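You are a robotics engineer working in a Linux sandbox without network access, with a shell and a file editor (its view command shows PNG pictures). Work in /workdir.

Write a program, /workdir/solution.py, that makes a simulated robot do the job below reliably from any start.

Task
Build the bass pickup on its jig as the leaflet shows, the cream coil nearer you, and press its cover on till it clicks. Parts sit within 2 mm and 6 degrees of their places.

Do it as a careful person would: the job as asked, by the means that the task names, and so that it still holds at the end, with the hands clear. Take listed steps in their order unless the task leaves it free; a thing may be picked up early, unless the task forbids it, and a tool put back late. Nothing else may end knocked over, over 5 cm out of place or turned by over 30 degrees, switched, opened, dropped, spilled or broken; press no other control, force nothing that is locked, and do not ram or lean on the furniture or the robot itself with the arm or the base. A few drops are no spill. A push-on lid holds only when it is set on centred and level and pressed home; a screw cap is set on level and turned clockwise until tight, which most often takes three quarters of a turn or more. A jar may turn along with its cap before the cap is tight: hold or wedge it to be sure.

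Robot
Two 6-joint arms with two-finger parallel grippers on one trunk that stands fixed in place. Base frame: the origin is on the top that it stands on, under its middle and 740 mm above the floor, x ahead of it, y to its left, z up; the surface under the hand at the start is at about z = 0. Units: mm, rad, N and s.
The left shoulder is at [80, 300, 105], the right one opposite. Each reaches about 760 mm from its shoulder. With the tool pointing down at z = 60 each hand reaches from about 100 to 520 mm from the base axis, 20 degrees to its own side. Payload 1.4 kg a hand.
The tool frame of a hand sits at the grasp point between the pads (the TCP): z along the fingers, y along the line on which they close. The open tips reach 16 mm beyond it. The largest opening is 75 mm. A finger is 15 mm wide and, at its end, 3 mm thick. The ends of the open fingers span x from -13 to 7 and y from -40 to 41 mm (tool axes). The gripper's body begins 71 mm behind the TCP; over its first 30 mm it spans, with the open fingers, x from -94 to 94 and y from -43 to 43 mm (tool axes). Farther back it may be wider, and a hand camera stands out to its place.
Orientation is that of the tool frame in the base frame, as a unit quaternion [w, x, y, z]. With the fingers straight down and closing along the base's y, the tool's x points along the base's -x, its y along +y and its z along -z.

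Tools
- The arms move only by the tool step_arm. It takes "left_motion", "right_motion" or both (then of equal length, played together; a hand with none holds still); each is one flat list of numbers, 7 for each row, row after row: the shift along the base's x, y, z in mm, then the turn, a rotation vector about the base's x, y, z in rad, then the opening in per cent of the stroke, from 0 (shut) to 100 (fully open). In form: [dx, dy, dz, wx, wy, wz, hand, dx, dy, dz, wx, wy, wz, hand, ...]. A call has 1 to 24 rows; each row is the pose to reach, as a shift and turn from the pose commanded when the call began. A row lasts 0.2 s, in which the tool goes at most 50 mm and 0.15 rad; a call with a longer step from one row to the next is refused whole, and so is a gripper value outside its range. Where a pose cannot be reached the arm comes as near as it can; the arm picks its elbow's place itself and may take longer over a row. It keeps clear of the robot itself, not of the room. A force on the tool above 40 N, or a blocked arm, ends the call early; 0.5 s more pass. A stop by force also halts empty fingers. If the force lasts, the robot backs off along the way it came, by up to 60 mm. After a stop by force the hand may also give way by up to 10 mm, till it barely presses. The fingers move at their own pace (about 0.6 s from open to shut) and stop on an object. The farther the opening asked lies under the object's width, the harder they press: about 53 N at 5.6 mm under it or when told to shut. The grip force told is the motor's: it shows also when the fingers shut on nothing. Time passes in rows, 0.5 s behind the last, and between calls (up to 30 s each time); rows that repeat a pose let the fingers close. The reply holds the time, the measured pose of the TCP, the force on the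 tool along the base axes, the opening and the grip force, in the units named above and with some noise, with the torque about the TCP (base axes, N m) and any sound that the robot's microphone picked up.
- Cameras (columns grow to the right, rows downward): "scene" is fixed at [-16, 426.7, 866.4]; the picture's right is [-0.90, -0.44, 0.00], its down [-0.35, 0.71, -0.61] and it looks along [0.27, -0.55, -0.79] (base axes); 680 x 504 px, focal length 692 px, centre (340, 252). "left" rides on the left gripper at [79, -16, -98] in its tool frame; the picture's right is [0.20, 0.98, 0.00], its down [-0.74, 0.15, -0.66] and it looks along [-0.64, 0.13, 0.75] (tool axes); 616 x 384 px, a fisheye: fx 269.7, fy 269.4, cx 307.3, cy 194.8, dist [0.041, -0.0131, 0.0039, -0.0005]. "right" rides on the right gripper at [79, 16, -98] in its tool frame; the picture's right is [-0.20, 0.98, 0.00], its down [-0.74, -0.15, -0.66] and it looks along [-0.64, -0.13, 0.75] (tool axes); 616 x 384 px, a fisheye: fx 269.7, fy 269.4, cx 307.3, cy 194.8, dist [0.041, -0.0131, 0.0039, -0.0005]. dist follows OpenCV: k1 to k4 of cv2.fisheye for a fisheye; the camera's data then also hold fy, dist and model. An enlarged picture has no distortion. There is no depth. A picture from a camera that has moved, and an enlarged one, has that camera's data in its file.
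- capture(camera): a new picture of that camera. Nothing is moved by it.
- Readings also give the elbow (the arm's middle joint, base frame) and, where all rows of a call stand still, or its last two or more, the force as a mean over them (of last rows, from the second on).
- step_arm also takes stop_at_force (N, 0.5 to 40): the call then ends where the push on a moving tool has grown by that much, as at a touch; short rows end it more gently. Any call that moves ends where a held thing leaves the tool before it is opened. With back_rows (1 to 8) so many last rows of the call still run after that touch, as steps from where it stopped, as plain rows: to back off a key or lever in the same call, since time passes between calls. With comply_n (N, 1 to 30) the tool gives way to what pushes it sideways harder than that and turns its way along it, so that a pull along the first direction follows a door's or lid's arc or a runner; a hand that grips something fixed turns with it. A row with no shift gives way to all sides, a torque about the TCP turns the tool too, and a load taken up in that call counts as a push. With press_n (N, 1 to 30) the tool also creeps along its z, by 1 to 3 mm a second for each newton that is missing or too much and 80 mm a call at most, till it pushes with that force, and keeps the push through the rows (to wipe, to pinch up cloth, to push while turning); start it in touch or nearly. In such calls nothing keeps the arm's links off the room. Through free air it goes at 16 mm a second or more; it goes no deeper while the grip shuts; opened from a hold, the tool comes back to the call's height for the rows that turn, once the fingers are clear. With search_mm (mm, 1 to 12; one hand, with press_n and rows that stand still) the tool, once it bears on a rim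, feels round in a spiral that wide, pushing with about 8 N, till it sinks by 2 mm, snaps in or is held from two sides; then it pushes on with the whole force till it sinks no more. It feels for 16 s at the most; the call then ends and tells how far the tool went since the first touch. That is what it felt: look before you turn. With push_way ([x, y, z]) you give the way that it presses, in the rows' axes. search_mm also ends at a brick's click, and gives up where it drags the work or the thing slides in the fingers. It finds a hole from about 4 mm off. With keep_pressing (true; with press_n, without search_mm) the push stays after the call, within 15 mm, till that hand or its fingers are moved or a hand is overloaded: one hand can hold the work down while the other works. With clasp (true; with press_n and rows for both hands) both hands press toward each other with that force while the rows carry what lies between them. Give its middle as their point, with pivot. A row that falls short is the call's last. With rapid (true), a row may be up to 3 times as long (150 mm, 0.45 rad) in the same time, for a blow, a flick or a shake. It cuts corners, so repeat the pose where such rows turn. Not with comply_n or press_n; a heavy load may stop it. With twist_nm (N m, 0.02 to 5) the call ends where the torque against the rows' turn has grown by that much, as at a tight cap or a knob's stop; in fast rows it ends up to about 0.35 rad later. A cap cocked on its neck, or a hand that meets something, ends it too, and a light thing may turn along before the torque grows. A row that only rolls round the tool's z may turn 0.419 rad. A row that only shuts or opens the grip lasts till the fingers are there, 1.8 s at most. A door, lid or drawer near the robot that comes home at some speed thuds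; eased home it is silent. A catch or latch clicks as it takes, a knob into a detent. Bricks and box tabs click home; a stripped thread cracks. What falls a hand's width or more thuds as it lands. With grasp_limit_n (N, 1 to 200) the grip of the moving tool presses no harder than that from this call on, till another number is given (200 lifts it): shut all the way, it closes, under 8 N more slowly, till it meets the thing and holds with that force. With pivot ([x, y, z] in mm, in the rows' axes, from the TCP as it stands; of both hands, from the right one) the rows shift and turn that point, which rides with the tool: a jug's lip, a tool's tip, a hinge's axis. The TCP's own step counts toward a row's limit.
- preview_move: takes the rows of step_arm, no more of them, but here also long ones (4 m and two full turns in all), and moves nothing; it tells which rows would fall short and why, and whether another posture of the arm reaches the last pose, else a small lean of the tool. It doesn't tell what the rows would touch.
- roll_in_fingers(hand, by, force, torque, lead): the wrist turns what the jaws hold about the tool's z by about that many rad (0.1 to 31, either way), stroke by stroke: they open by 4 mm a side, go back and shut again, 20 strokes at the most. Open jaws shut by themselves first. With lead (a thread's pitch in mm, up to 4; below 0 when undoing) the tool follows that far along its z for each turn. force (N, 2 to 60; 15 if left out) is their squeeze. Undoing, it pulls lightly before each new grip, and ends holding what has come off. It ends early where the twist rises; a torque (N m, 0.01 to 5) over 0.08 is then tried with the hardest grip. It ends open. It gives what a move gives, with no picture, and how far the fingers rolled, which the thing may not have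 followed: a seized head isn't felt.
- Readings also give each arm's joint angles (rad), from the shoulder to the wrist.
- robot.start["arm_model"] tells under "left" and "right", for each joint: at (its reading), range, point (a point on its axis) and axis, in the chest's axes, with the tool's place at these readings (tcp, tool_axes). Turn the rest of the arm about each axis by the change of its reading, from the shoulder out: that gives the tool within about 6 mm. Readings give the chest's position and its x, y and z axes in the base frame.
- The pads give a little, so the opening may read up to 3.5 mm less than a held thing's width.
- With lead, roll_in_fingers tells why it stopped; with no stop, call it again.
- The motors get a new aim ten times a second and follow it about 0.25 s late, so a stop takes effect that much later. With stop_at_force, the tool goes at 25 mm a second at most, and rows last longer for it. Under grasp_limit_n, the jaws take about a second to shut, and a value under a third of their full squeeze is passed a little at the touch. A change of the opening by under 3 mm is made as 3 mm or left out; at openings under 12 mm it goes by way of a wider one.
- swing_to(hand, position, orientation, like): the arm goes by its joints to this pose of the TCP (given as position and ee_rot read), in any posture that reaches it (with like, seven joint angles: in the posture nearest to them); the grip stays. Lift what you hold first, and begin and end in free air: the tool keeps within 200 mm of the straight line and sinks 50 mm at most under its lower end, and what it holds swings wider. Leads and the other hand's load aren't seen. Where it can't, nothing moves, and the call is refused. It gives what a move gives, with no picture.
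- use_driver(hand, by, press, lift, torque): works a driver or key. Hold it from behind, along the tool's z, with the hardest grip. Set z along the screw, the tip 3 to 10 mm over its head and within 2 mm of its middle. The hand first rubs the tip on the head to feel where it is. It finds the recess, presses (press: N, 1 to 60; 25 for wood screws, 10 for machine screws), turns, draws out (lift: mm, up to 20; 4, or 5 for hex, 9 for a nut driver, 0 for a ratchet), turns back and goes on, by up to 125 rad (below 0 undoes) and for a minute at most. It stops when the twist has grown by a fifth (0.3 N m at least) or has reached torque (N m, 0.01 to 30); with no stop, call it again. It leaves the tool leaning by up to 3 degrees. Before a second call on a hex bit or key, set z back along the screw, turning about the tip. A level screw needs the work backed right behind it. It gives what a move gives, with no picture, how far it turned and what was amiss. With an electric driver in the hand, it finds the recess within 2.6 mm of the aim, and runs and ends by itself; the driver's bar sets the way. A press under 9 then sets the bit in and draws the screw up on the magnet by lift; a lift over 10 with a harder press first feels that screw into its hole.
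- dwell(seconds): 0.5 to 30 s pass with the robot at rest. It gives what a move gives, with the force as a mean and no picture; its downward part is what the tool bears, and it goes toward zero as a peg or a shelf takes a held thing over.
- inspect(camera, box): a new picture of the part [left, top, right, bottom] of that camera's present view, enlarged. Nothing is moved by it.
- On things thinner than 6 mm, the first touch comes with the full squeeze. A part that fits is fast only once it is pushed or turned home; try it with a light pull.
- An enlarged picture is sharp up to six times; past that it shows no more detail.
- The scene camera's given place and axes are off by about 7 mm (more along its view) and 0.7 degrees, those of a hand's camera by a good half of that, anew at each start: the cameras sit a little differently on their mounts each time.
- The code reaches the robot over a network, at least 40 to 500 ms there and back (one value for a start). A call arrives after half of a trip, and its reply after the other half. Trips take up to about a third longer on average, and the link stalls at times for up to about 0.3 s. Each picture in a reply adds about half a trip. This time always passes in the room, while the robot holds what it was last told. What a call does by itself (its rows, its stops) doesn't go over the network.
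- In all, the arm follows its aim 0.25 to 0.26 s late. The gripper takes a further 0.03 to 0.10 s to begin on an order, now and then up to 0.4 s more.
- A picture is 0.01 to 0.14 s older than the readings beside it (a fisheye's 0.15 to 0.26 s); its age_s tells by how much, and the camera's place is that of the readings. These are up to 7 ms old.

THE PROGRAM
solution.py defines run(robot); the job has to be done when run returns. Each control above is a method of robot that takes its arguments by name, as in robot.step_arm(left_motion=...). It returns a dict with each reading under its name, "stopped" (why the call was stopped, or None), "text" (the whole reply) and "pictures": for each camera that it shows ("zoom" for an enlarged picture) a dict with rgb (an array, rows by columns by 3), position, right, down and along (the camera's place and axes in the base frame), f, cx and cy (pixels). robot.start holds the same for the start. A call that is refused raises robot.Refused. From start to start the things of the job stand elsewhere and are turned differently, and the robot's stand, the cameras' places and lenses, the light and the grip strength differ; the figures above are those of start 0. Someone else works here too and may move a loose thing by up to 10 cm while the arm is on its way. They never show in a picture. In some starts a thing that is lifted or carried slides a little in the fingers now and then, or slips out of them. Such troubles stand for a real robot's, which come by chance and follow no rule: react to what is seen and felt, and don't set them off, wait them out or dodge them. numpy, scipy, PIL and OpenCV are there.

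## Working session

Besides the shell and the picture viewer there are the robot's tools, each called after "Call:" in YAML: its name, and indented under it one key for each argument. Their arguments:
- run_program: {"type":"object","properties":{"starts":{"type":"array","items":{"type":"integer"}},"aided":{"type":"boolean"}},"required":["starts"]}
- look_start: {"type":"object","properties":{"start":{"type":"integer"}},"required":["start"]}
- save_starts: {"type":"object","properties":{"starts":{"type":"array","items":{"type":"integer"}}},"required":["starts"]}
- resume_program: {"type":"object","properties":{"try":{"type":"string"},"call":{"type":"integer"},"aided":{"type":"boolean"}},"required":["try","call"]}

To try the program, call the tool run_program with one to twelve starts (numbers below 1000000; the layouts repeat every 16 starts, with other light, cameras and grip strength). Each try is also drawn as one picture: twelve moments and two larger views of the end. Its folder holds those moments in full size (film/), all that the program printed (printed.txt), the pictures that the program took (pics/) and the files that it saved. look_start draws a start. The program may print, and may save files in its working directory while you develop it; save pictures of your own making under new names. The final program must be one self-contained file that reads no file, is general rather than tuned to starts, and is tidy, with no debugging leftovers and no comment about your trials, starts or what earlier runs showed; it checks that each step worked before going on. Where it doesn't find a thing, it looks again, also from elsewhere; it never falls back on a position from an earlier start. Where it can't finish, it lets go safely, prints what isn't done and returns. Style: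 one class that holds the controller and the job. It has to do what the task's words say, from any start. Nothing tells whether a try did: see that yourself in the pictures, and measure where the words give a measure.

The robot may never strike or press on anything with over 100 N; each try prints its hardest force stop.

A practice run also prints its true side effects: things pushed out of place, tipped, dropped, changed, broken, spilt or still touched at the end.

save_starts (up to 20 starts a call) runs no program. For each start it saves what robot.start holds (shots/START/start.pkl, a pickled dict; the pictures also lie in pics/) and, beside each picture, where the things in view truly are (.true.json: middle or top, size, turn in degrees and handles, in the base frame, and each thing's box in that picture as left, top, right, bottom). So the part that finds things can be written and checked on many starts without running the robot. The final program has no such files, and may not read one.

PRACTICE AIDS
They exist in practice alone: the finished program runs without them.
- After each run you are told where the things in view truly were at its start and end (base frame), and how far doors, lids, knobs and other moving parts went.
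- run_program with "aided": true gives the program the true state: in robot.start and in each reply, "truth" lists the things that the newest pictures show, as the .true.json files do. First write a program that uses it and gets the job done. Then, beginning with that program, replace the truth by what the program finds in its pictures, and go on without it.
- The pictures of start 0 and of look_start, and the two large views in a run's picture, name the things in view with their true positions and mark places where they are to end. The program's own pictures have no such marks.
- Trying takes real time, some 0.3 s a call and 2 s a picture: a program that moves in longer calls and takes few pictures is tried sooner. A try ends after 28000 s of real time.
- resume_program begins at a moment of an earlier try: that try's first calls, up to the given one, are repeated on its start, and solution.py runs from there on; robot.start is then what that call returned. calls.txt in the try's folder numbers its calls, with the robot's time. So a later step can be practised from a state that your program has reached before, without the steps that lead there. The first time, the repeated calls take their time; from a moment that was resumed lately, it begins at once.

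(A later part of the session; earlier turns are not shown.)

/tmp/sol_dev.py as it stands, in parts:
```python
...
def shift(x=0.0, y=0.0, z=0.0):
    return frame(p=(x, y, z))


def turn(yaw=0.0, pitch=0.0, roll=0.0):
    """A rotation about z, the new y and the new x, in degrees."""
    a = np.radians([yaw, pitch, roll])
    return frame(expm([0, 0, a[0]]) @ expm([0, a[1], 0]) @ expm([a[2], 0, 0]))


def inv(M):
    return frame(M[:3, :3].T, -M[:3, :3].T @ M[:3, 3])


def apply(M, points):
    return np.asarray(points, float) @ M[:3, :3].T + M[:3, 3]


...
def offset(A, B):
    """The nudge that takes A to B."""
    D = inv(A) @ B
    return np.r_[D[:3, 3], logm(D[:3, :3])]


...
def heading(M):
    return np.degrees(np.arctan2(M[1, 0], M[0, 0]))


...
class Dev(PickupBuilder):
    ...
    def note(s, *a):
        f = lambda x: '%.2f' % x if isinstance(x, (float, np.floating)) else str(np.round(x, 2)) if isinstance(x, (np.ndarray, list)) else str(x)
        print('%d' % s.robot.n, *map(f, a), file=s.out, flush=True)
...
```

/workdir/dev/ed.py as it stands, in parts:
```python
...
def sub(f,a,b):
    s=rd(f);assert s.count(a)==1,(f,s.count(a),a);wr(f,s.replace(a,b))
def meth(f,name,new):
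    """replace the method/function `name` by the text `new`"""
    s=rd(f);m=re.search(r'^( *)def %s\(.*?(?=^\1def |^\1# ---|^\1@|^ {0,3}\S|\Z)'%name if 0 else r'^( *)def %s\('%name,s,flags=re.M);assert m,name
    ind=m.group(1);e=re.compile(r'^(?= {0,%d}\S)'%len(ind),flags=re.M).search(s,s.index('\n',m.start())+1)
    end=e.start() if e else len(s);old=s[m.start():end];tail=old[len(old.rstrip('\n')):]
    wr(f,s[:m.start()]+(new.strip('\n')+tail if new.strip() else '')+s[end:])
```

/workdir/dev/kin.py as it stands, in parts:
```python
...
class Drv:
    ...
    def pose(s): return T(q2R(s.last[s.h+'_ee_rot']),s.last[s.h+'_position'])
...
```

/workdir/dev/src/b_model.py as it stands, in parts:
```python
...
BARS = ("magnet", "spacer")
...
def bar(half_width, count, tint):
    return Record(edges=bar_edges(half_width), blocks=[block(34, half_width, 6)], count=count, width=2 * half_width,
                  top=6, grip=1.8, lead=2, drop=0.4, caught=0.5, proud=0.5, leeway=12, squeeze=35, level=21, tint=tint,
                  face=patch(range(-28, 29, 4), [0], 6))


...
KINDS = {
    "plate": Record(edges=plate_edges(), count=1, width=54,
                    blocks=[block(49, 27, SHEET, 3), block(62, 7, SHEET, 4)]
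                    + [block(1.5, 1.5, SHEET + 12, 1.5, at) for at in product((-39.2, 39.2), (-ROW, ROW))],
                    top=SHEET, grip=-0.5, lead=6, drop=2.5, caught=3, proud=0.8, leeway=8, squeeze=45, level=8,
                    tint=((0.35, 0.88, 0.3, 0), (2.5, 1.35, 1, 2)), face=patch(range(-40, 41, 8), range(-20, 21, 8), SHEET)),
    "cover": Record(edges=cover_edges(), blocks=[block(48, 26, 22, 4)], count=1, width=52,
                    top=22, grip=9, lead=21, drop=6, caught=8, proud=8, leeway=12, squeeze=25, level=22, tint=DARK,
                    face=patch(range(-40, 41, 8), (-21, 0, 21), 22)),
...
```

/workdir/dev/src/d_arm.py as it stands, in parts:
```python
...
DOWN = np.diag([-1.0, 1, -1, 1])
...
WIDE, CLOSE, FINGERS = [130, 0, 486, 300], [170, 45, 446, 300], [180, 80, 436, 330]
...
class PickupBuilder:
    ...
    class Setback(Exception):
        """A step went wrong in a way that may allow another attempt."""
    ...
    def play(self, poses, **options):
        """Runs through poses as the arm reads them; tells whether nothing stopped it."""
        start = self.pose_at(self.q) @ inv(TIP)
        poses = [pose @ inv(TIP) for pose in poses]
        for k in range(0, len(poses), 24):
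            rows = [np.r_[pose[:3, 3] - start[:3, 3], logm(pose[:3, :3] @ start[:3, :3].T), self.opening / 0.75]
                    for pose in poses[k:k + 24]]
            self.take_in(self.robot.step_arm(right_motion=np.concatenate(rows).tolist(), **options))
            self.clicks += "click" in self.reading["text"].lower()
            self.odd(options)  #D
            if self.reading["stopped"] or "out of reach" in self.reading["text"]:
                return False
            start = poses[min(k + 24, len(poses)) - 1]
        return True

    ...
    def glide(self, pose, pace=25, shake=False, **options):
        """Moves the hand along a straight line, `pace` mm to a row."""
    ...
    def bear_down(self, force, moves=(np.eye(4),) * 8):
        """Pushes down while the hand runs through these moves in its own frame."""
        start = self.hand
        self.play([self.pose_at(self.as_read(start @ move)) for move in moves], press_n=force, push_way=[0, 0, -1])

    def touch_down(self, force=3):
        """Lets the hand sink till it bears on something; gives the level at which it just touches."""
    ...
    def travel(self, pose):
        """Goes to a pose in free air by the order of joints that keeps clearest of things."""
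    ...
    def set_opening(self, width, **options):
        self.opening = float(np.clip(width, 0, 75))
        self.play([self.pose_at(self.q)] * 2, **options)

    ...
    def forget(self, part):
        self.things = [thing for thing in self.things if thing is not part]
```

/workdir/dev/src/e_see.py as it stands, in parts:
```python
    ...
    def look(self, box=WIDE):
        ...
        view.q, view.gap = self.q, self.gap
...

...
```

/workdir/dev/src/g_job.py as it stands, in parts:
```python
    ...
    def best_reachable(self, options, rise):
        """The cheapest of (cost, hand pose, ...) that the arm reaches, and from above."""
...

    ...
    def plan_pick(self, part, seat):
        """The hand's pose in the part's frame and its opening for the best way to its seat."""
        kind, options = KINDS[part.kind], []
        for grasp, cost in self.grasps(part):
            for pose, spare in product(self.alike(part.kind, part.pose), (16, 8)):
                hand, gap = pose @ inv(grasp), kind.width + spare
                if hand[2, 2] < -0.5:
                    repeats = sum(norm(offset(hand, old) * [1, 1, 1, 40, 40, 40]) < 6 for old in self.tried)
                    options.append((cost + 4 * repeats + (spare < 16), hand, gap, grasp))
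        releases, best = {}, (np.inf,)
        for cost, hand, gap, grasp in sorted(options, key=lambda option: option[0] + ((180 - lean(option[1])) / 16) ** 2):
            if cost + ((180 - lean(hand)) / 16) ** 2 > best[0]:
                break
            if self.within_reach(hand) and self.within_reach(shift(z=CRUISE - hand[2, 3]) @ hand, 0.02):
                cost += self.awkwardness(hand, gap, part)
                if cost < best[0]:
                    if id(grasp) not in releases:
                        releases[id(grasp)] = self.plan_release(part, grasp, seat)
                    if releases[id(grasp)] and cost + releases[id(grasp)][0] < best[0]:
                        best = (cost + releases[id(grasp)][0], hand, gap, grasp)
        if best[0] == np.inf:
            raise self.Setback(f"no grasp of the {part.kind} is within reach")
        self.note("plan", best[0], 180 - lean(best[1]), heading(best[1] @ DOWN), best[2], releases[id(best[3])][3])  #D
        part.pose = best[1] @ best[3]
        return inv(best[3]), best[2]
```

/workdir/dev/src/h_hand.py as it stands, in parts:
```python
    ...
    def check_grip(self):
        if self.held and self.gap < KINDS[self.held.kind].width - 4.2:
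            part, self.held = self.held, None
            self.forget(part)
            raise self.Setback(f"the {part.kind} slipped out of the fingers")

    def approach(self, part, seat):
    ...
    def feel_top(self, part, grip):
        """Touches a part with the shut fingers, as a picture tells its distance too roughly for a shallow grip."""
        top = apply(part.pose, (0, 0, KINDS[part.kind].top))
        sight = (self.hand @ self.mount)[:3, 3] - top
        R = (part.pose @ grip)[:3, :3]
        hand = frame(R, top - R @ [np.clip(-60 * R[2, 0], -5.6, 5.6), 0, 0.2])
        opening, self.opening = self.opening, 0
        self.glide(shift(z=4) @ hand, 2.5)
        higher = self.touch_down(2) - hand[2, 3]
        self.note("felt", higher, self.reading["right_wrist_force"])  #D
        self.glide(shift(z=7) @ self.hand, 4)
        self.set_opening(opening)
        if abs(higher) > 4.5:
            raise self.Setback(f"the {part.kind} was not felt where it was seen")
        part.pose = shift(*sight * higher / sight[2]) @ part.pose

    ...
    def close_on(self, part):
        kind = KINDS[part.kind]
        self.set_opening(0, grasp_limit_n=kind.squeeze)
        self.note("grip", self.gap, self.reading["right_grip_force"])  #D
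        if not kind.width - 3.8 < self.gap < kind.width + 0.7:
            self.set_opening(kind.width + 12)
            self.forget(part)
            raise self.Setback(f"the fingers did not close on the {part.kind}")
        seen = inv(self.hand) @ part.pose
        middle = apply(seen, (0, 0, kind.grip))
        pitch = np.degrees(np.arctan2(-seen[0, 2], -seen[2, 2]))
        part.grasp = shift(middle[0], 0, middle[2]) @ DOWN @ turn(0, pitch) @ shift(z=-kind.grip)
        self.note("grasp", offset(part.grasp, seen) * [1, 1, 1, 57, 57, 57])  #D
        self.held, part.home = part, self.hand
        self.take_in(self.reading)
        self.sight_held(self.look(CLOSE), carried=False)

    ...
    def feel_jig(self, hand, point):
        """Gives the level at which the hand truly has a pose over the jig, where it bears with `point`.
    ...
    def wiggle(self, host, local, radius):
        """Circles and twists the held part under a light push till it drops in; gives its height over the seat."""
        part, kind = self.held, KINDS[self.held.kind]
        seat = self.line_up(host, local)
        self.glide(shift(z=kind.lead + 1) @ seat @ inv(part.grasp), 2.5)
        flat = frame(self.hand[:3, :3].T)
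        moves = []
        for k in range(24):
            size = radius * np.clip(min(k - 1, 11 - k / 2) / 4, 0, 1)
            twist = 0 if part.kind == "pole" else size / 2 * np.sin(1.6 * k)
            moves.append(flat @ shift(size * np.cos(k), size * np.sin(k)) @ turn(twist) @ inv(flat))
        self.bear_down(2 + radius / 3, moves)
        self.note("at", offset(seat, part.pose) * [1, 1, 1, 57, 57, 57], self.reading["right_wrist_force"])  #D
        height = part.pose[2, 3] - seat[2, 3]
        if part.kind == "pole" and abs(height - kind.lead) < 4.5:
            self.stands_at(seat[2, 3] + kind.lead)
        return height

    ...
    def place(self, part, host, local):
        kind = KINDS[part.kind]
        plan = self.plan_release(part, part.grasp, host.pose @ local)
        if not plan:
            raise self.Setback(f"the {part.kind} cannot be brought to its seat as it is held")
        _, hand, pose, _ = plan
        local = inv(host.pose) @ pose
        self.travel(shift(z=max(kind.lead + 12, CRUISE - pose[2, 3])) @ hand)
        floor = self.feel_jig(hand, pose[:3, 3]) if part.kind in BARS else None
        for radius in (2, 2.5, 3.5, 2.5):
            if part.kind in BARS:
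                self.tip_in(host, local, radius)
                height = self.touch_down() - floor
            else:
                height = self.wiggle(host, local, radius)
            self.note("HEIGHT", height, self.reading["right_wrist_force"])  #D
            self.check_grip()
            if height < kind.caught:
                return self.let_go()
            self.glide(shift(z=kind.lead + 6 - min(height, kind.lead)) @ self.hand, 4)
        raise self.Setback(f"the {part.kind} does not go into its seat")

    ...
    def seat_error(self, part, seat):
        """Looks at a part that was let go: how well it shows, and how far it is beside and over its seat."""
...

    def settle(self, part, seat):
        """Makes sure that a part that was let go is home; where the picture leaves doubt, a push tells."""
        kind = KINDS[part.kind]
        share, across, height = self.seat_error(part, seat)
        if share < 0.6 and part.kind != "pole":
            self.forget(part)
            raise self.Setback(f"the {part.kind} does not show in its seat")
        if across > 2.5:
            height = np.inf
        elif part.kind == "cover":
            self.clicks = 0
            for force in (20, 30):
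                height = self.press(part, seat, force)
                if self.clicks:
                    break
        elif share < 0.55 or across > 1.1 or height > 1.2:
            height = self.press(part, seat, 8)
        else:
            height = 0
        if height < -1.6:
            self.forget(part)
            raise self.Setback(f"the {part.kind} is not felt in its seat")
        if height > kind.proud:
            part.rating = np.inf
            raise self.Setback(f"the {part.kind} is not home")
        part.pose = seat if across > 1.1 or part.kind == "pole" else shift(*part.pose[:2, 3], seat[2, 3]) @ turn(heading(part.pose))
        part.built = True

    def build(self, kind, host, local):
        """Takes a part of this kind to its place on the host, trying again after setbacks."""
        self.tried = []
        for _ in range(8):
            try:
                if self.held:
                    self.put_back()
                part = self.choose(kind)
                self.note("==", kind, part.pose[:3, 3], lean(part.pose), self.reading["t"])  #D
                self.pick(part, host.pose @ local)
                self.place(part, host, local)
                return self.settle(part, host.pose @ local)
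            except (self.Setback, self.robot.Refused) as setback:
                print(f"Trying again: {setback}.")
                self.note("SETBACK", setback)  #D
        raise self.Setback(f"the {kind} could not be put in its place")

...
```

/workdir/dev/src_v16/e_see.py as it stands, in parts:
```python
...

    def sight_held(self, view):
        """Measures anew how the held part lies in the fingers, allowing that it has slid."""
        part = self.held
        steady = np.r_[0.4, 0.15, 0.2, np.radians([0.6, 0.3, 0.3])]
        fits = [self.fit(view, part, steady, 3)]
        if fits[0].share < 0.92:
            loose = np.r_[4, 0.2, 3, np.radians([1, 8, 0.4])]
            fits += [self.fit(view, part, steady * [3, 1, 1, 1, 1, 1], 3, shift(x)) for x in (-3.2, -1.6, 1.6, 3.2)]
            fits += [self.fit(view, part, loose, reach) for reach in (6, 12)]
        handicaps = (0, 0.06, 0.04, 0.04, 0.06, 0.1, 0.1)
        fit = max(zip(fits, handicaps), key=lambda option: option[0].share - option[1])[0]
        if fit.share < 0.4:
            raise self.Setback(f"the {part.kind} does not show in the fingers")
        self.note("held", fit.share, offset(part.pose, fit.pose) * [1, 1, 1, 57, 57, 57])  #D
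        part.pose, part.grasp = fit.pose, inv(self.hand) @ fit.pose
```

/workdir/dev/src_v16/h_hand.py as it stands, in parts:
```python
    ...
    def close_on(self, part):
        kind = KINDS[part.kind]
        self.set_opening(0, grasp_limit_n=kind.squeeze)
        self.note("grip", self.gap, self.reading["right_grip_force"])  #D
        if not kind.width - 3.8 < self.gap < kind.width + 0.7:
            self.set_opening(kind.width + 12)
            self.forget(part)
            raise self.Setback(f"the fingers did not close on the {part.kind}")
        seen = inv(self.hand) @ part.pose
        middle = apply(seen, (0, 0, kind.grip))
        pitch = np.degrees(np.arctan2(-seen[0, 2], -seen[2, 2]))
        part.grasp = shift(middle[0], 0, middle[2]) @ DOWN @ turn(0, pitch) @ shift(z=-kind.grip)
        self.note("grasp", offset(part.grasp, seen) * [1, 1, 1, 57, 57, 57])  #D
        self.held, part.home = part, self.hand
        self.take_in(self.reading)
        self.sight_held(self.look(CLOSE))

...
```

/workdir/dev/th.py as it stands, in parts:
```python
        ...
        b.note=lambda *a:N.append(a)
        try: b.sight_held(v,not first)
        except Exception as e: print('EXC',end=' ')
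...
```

View /workdir/v/s.png

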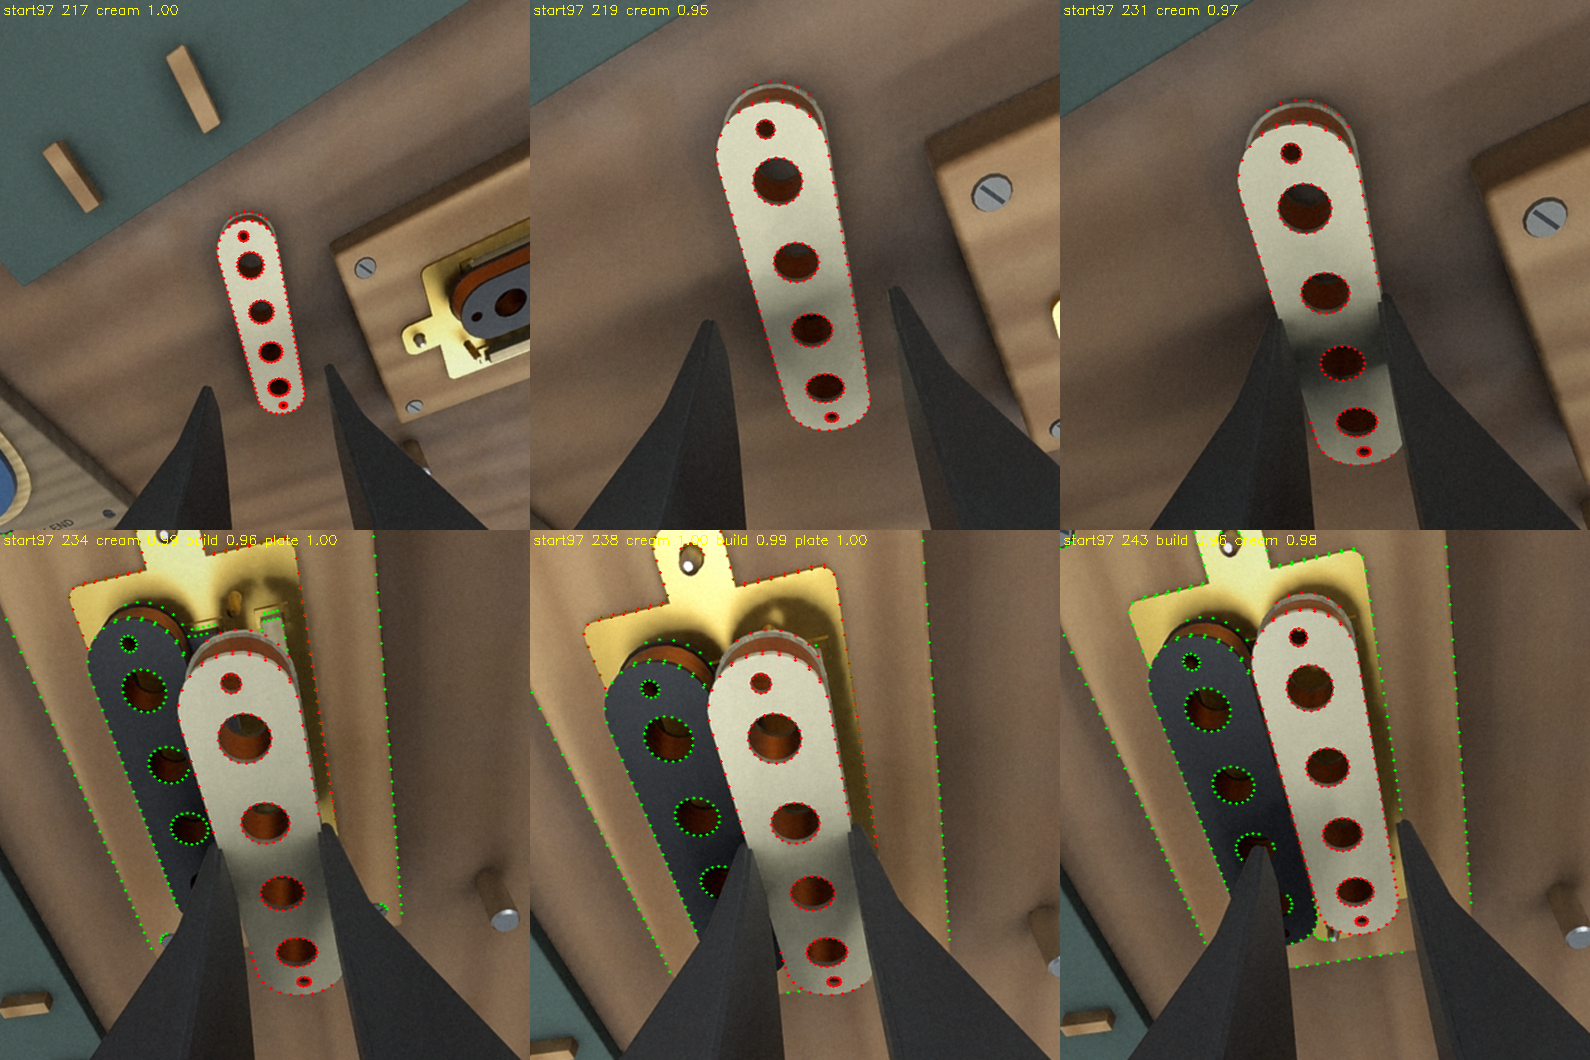

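```bash
cd /workdir; cat > /tmp/e4.py <<'EOF'
exec(open('/workdir/dev/ed.py').read())
meth('e_see.py','sight_held','''
    def sight_held(self, view):
        """Measures anew how the held part lies in the fingers, allowing that it has slid or tipped."""
        part, kind = self.held, KINDS[self.held.kind]
        steady = np.r_[0.4, 0.15, 0.2, np.radians([0.6, 0.3, 0.3])]
        options = [(0, self.fit(view, part, steady, 3))]
        if options[0][1].share < 0.92:
            options += [(0.025 * abs(x), self.fit(view, part, steady * [3, 1, 1, 1, 1, 1], 3, shift(x)))
                        for x in (-3.2, -1.6, 1.6, 3.2)]
        if max(fit.share for _, fit in options) < 0.83:
            slides = product(np.arange(0, min(kind.top - kind.grip, 13), 2), (0, -6, 6))
            moves = [shift(z=kind.grip - z) @ turn(0, pitch) @ shift(z=-kind.grip) for z, pitch in slides]
            options += [(0.2, self.fit(view, part, steady * [3, 1, 6, 1, 6, 1], 4, move)) for move in moves]
        fit = max(options, key=lambda option: option[1].share - option[0])[1]
        self.note("held", fit.share, offset(part.pose, fit.pose) * [1, 1, 1, 57, 57, 57], [max([f.share for h, f in options if a <= h <= b], default=0) for a, b in ((0, 0), (.01, .1), (.11, 1))])  #D
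        if fit.share < 0.4:
            raise self.Setback(f"the {part.kind} does not show in the fingers")
        part.pose, part.grasp = fit.pose, inv(self.hand) @ fit.pose
''')
f='h_hand.py'
sub(f,'self.sight_held(self.look(CLOSE), carried=False)','self.sight_held(self.look(CLOSE))')
sub(f,'if part.kind == "pole" and abs(height - kind.lead) < 4.5:','if part.kind == "pole" and -4 < height - kind.lead < 8:')
sub(f,'if abs(higher) > 4.5:','if higher > 4.5 or top[2] + higher < KINDS[part.kind].top - 3.5:')
sub(f,'''            raise self.Setback(f"the {part.kind} was not felt where it was seen")
''','''            self.forget(part)
            raise self.Setback(f"the {part.kind} was not felt where it was seen")
''')
sub(f,'''        floor = self.feel_jig(hand, pose[:3, 3]) if part.kind in BARS else None
        for radius in (2, 2.5, 3.5, 2.5):
            if part.kind in BARS:
''','''        for radius in (2, 2.5, 3.5, 2.5):
            if part.kind in BARS:
                floor = self.feel_jig(pose @ inv(part.grasp), pose[:3, 3])
''')
sub(f,'''            self.glide(shift(z=kind.lead + 6 - min(height, kind.lead)) @ self.hand, 4)
''','''            self.glide(shift(z=18 if part.kind in BARS else 6) @ self.hand, 5)
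''')
meth(f,'press','''
    def press(self, part, seat, force, spots):
        """Pushes with the shut fingers on spots along a part; gives its height over the seat as felt then."""
        top = apply(seat, (0, 0, KINDS[part.kind].top))
        above = max(part.pose[2, 3] - seat[2, 3], 0)
        options = [(tilt, shift(*top) @ turn(heading(self.jig.pose) + yaw, -tilt) @ DOWN)
                   for yaw in (180, 0) for tilt in (0, 10)]
        plan = self.best_reachable(options, 20)
        if not plan:
            raise self.Setback(f"the {part.kind} cannot be reached to press it")
        self.set_opening(0)
        self.travel(shift(z=above + 20) @ plan[1])
        heights = []
        for x in spots:
            aside = shift(*x * seat[:3, 0])
            hand = aside @ plan[1]
            self.glide(shift(z=above + 20) @ hand)
            level = self.feel_jig(hand, apply(aside, top))
            self.glide(shift(z=above + 6) @ hand, 8, shake=True)
            self.touch_down()
            self.bear_down(force, [np.eye(4)] * 12)
            self.note("press", force, offset(hand, self.hand)[:3], self.reading["right_wrist_force"])  #D
            heights.append(self.touch_down() - level)
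            self.note("FELT", heights[-1])  #D
            self.glide(shift(z=20) @ self.hand, 8)
        return max(heights)

    def snap_on(self, cover, seat):
        """Presses the cover in its middle, and then toward its ends, till it clicks."""
        for spot in (0, -19, 19, 0):
            if not self.clicked:
                self.press(cover, seat, 30, [spot])
''')
meth(f,'settle','''
    def settle(self, part, seat):
        """Makes sure that a part that was let go is home; where the picture leaves doubt, a push tells."""
        share, across, height = self.seat_error(part, seat)
        if share < 0.6 and part.kind != "pole":
            self.forget(part)
            raise self.Setback(f"the {part.kind} does not show in its seat")
        if across > 2.5:
            home = False
        elif part.kind == "cover":
            self.snap_on(part, seat)
            home = self.clicked
        elif share < 0.6 or across > 1.1 or height > 1.3:
            height = self.press(part, seat, 8, (-27, 27) if part.kind in BARS else (0,))
            if height < -1.8:
                self.forget(part)
                raise self.Setback(f"the {part.kind} is not felt in its seat")
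            home = height < KINDS[part.kind].proud
        else:
            home = True
        if not home:
            part.rating = np.inf
            raise self.Setback(f"the {part.kind} is not home")
        if across < 1.1 and part.kind != "pole":
            seat = shift(*part.pose[:2, 3], seat[2, 3]) @ turn(heading(part.pose))
        part.pose, part.built = seat, True
''')
sub(f,'''        self.tried = []
        for _ in range(8):''','''        self.tried, self.clicked = [], False
        for _ in range(8):''')
sub('d_arm.py','self.clicks = 0','self.clicked = False')
sub('d_arm.py','''self.clicks += "click" in self.reading["text"].lower()''','''self.clicked |= any(sound in self.reading["text"] for sound in ("snap", "click"))''')
b='b_model.py'
sub(b,'caught=0.5, proud=0.5,','caught=0.8, proud=1,')
sub(b,'caught=8, proud=8,','caught=8,')
sub(b,'caught=3, proud=0.8,','caught=3, proud=1.2,')
sub('g_job.py','(16, 8)):','(16, 8, 5)):')
sub('g_job.py','(spare < 16)','(16 / spare - 1)')
EOF
python3 /tmp/e4.py; sed -i 's/b.sight_held(v,not first)/b.sight_held(v)/' dev/th.py; python3 dev/th.py 018_97 018_99 016_90 | cut -c1-150 | head -40; python3 dev/build.py dev
```

```text
018_97 50 plate: [50 x0.1 z-0.0 p-0.0 99] 97 98 96 
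018_97 77 magnet: [77 x0.9 z-0.0 p-0.0 78/100] 100 100 100 
018_97 116 spacer: [116 x-0.8 z0.0 p0.0 83/100] 100 100 100 [139 x-0.2 z0.0 p-0.1 81/100] 100 
018_97 166 spacer: [166 x-0.9 z0.0 p0.0 85/100] 100 100 100 
018_97 200 black coil: [200 x0.7 z0.2 p-0.1 99] 92 99 97 98 
018_97 231 cream coil: [231 x-1.4 z2.7 p-0.1 58/65/97] 98 98 99 
018_97 251 pole: [251 x-0.0 z0.0 p-0.0 83/60] 91 85 83 85 75 
018_97 292 pole: [292 x0.5 z0.1 p0.1 97] 91 89 100 93 
018_97 315 pole: [315 x0.2 z0.0 p0.1 90/53] 97 94 89 
018_97 338 pole: [338 x-1.7 z0.0 p0.0 30/87] 69 83 80 94 95 95 
018_97 370 pole: [370 x0.1 z0.0 p0.1 91/57] 100 100 
018_97 389 pole: [389 x-0.3 z-0.1 p-0.1 98] 100 100 100 
018_97 409 pole: [409 x0.1 z0.0 p0.0 92] 97 91 94 
018_97 450 pole: [450 x-0.0 z0.0 p-0.0 95] 100 100 100 97 100 100 98 98 
018_97 484 cover: [484 x0.6 z0.7 p-0.3 95] [487 x0.5 z-6.9 p-0.5 39/45/96] 96 97 96 97 99 98 98 96 
018_97 530 cover: [530 x0.2 z0.2 p-0.1 94] 95 96 95 
018_99 51 plate: [51 x0.3 z0.1 p0.1 99] 96 94 94 
018_99 81 magnet: [81 x3.2 z0.1 p-0.2 72/85] 80 82 85 
018_99 122 spacer: [122 x-2.6 z-0.0 p-0.0 76/100] 76 [134 x-4.9 z-0.0 p-0.1 76/81/82] [136 x-2.7 z0.0 p-0.1 68/88] 
018_99 161 spacer: [161 x-0.4 z-0.0 p-0.0 82/79/82] 
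016_90 52 plate: [52 x0.9 z-0.1 p0.0 100] 99 96 97 98 96 
016_90 80 magnet: [80 x2.0 z-0.0 p-0.0 86/97] 97 100 99 97 94 94 93 
016_90 123 spacer: [123 x0.1 z1.3 p0.6 8/81/98] [126 x2.1 z1.2 p0.6 88/95] 95 95 [133 x0.1 z1.2 p0.5 90/96] 94 97 92 
016_90 165 spacer: [165 x-0.6 z-1.0 p-0.6 19/63/82] [169 x-0.5 z0.1 p6.1 60/55/81] [171 x-3.4 z0.4 p6.1 68/89] 92 91 88 90 89 89 87 85 87 
016_90 225 spacer: [225 x1.5 z0.1 p0.0 86/100] 100 95 95 91 
016_90 252 black coil: [252 x0.1 z-0.0 p-0.0 97] 88 94 94 95 
016_90 284 cream coil: [284 x0.1 z0.3 p-0.4 96] 95 96 97 
016_90 304 pole: [304 x0.2 z0.1 p0.0 98] 95 96 92 91 
016_90 325 pole: [325 x0.3 z0.1 p0.1 100] 100 93 80 
016_90 344 pole: [344 x1.2 z0.0 p-0.0 31/89] 90 93 96 98 91 94 94 93 96 100 
016_90 379 pole: [379 x1.2 z0.0 p0.0 44/100] 100 98 100 90 
016_90 400 pole: [400 x1.8 z0.0 p0.0 60/78/62] 82 86 86 90 
016_90 421 pole: [421 x-2.2 z-0.0 p0.0 9/84] 98 100 100 100 
016_90 443 pole: [443 x0.2 z0.1 p0.1 94] 83 100 92 
016_90 462 pole: [462 x0.3 z0.1 p0.1 86/87] 100 100 100 98 98 100 98 100 100 
016_90 500 pole: [500 x0.3 z0.0 p0.1 89/60] 98 100 98 98 98 96 98 95 100 98 100 98 [530 x3.1 z0.1 p0.1 18/92] 
016_90 571 pole: [571 x0.5 z0.1 p0.1 85/81] 98 98 100 98 96 98 98 98 100 100 100 
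016_90 613 pole: [613 x0.2 z0.0 p0.0 96] 100 98 98 85 85 89 91 89 94 94 94 
016_90 684 pole: [684 x1.4 z-0.0 p-0.0 46/84] 87 100 [691 x2.3 z-0.0 p-0.1 36/72/72] [693 x4.8 z-0.0 p-0.1 29/62/74] 61 61 [700 x8.4 z-0.0 p-0.1 50/58
dev 1567 lines
```

```bash
cd /workdir && ls && wc -l dev/src/*.py solution.py && cat dev/hook.py
```

```text
dev
pics
runs
shots
solution.py
start0
v
    92 dev/src/a_head.py
   235 dev/src/b_model.py
   220 dev/src/c_vision.py
   213 dev/src/d_arm.py
   151 dev/src/e_see.py
   184 dev/src/f_find.py
    81 dev/src/g_job.py
   334 dev/src/h_hand.py
    52 dev/src/z_dev.py
  1567 solution.py
  3129 total
NAMES={'base plate':'plate','bar magnet':'magnet','maple spacer':'spacer','cream coil':'cream coil','black coil':'black coil','pole piece':'pole','pickup cover':'cover','pickup parts board':'mat'}
class Hook(Dev):
    def build(s,*a):
        try: return super().build(*a)
        finally: s.save()
```

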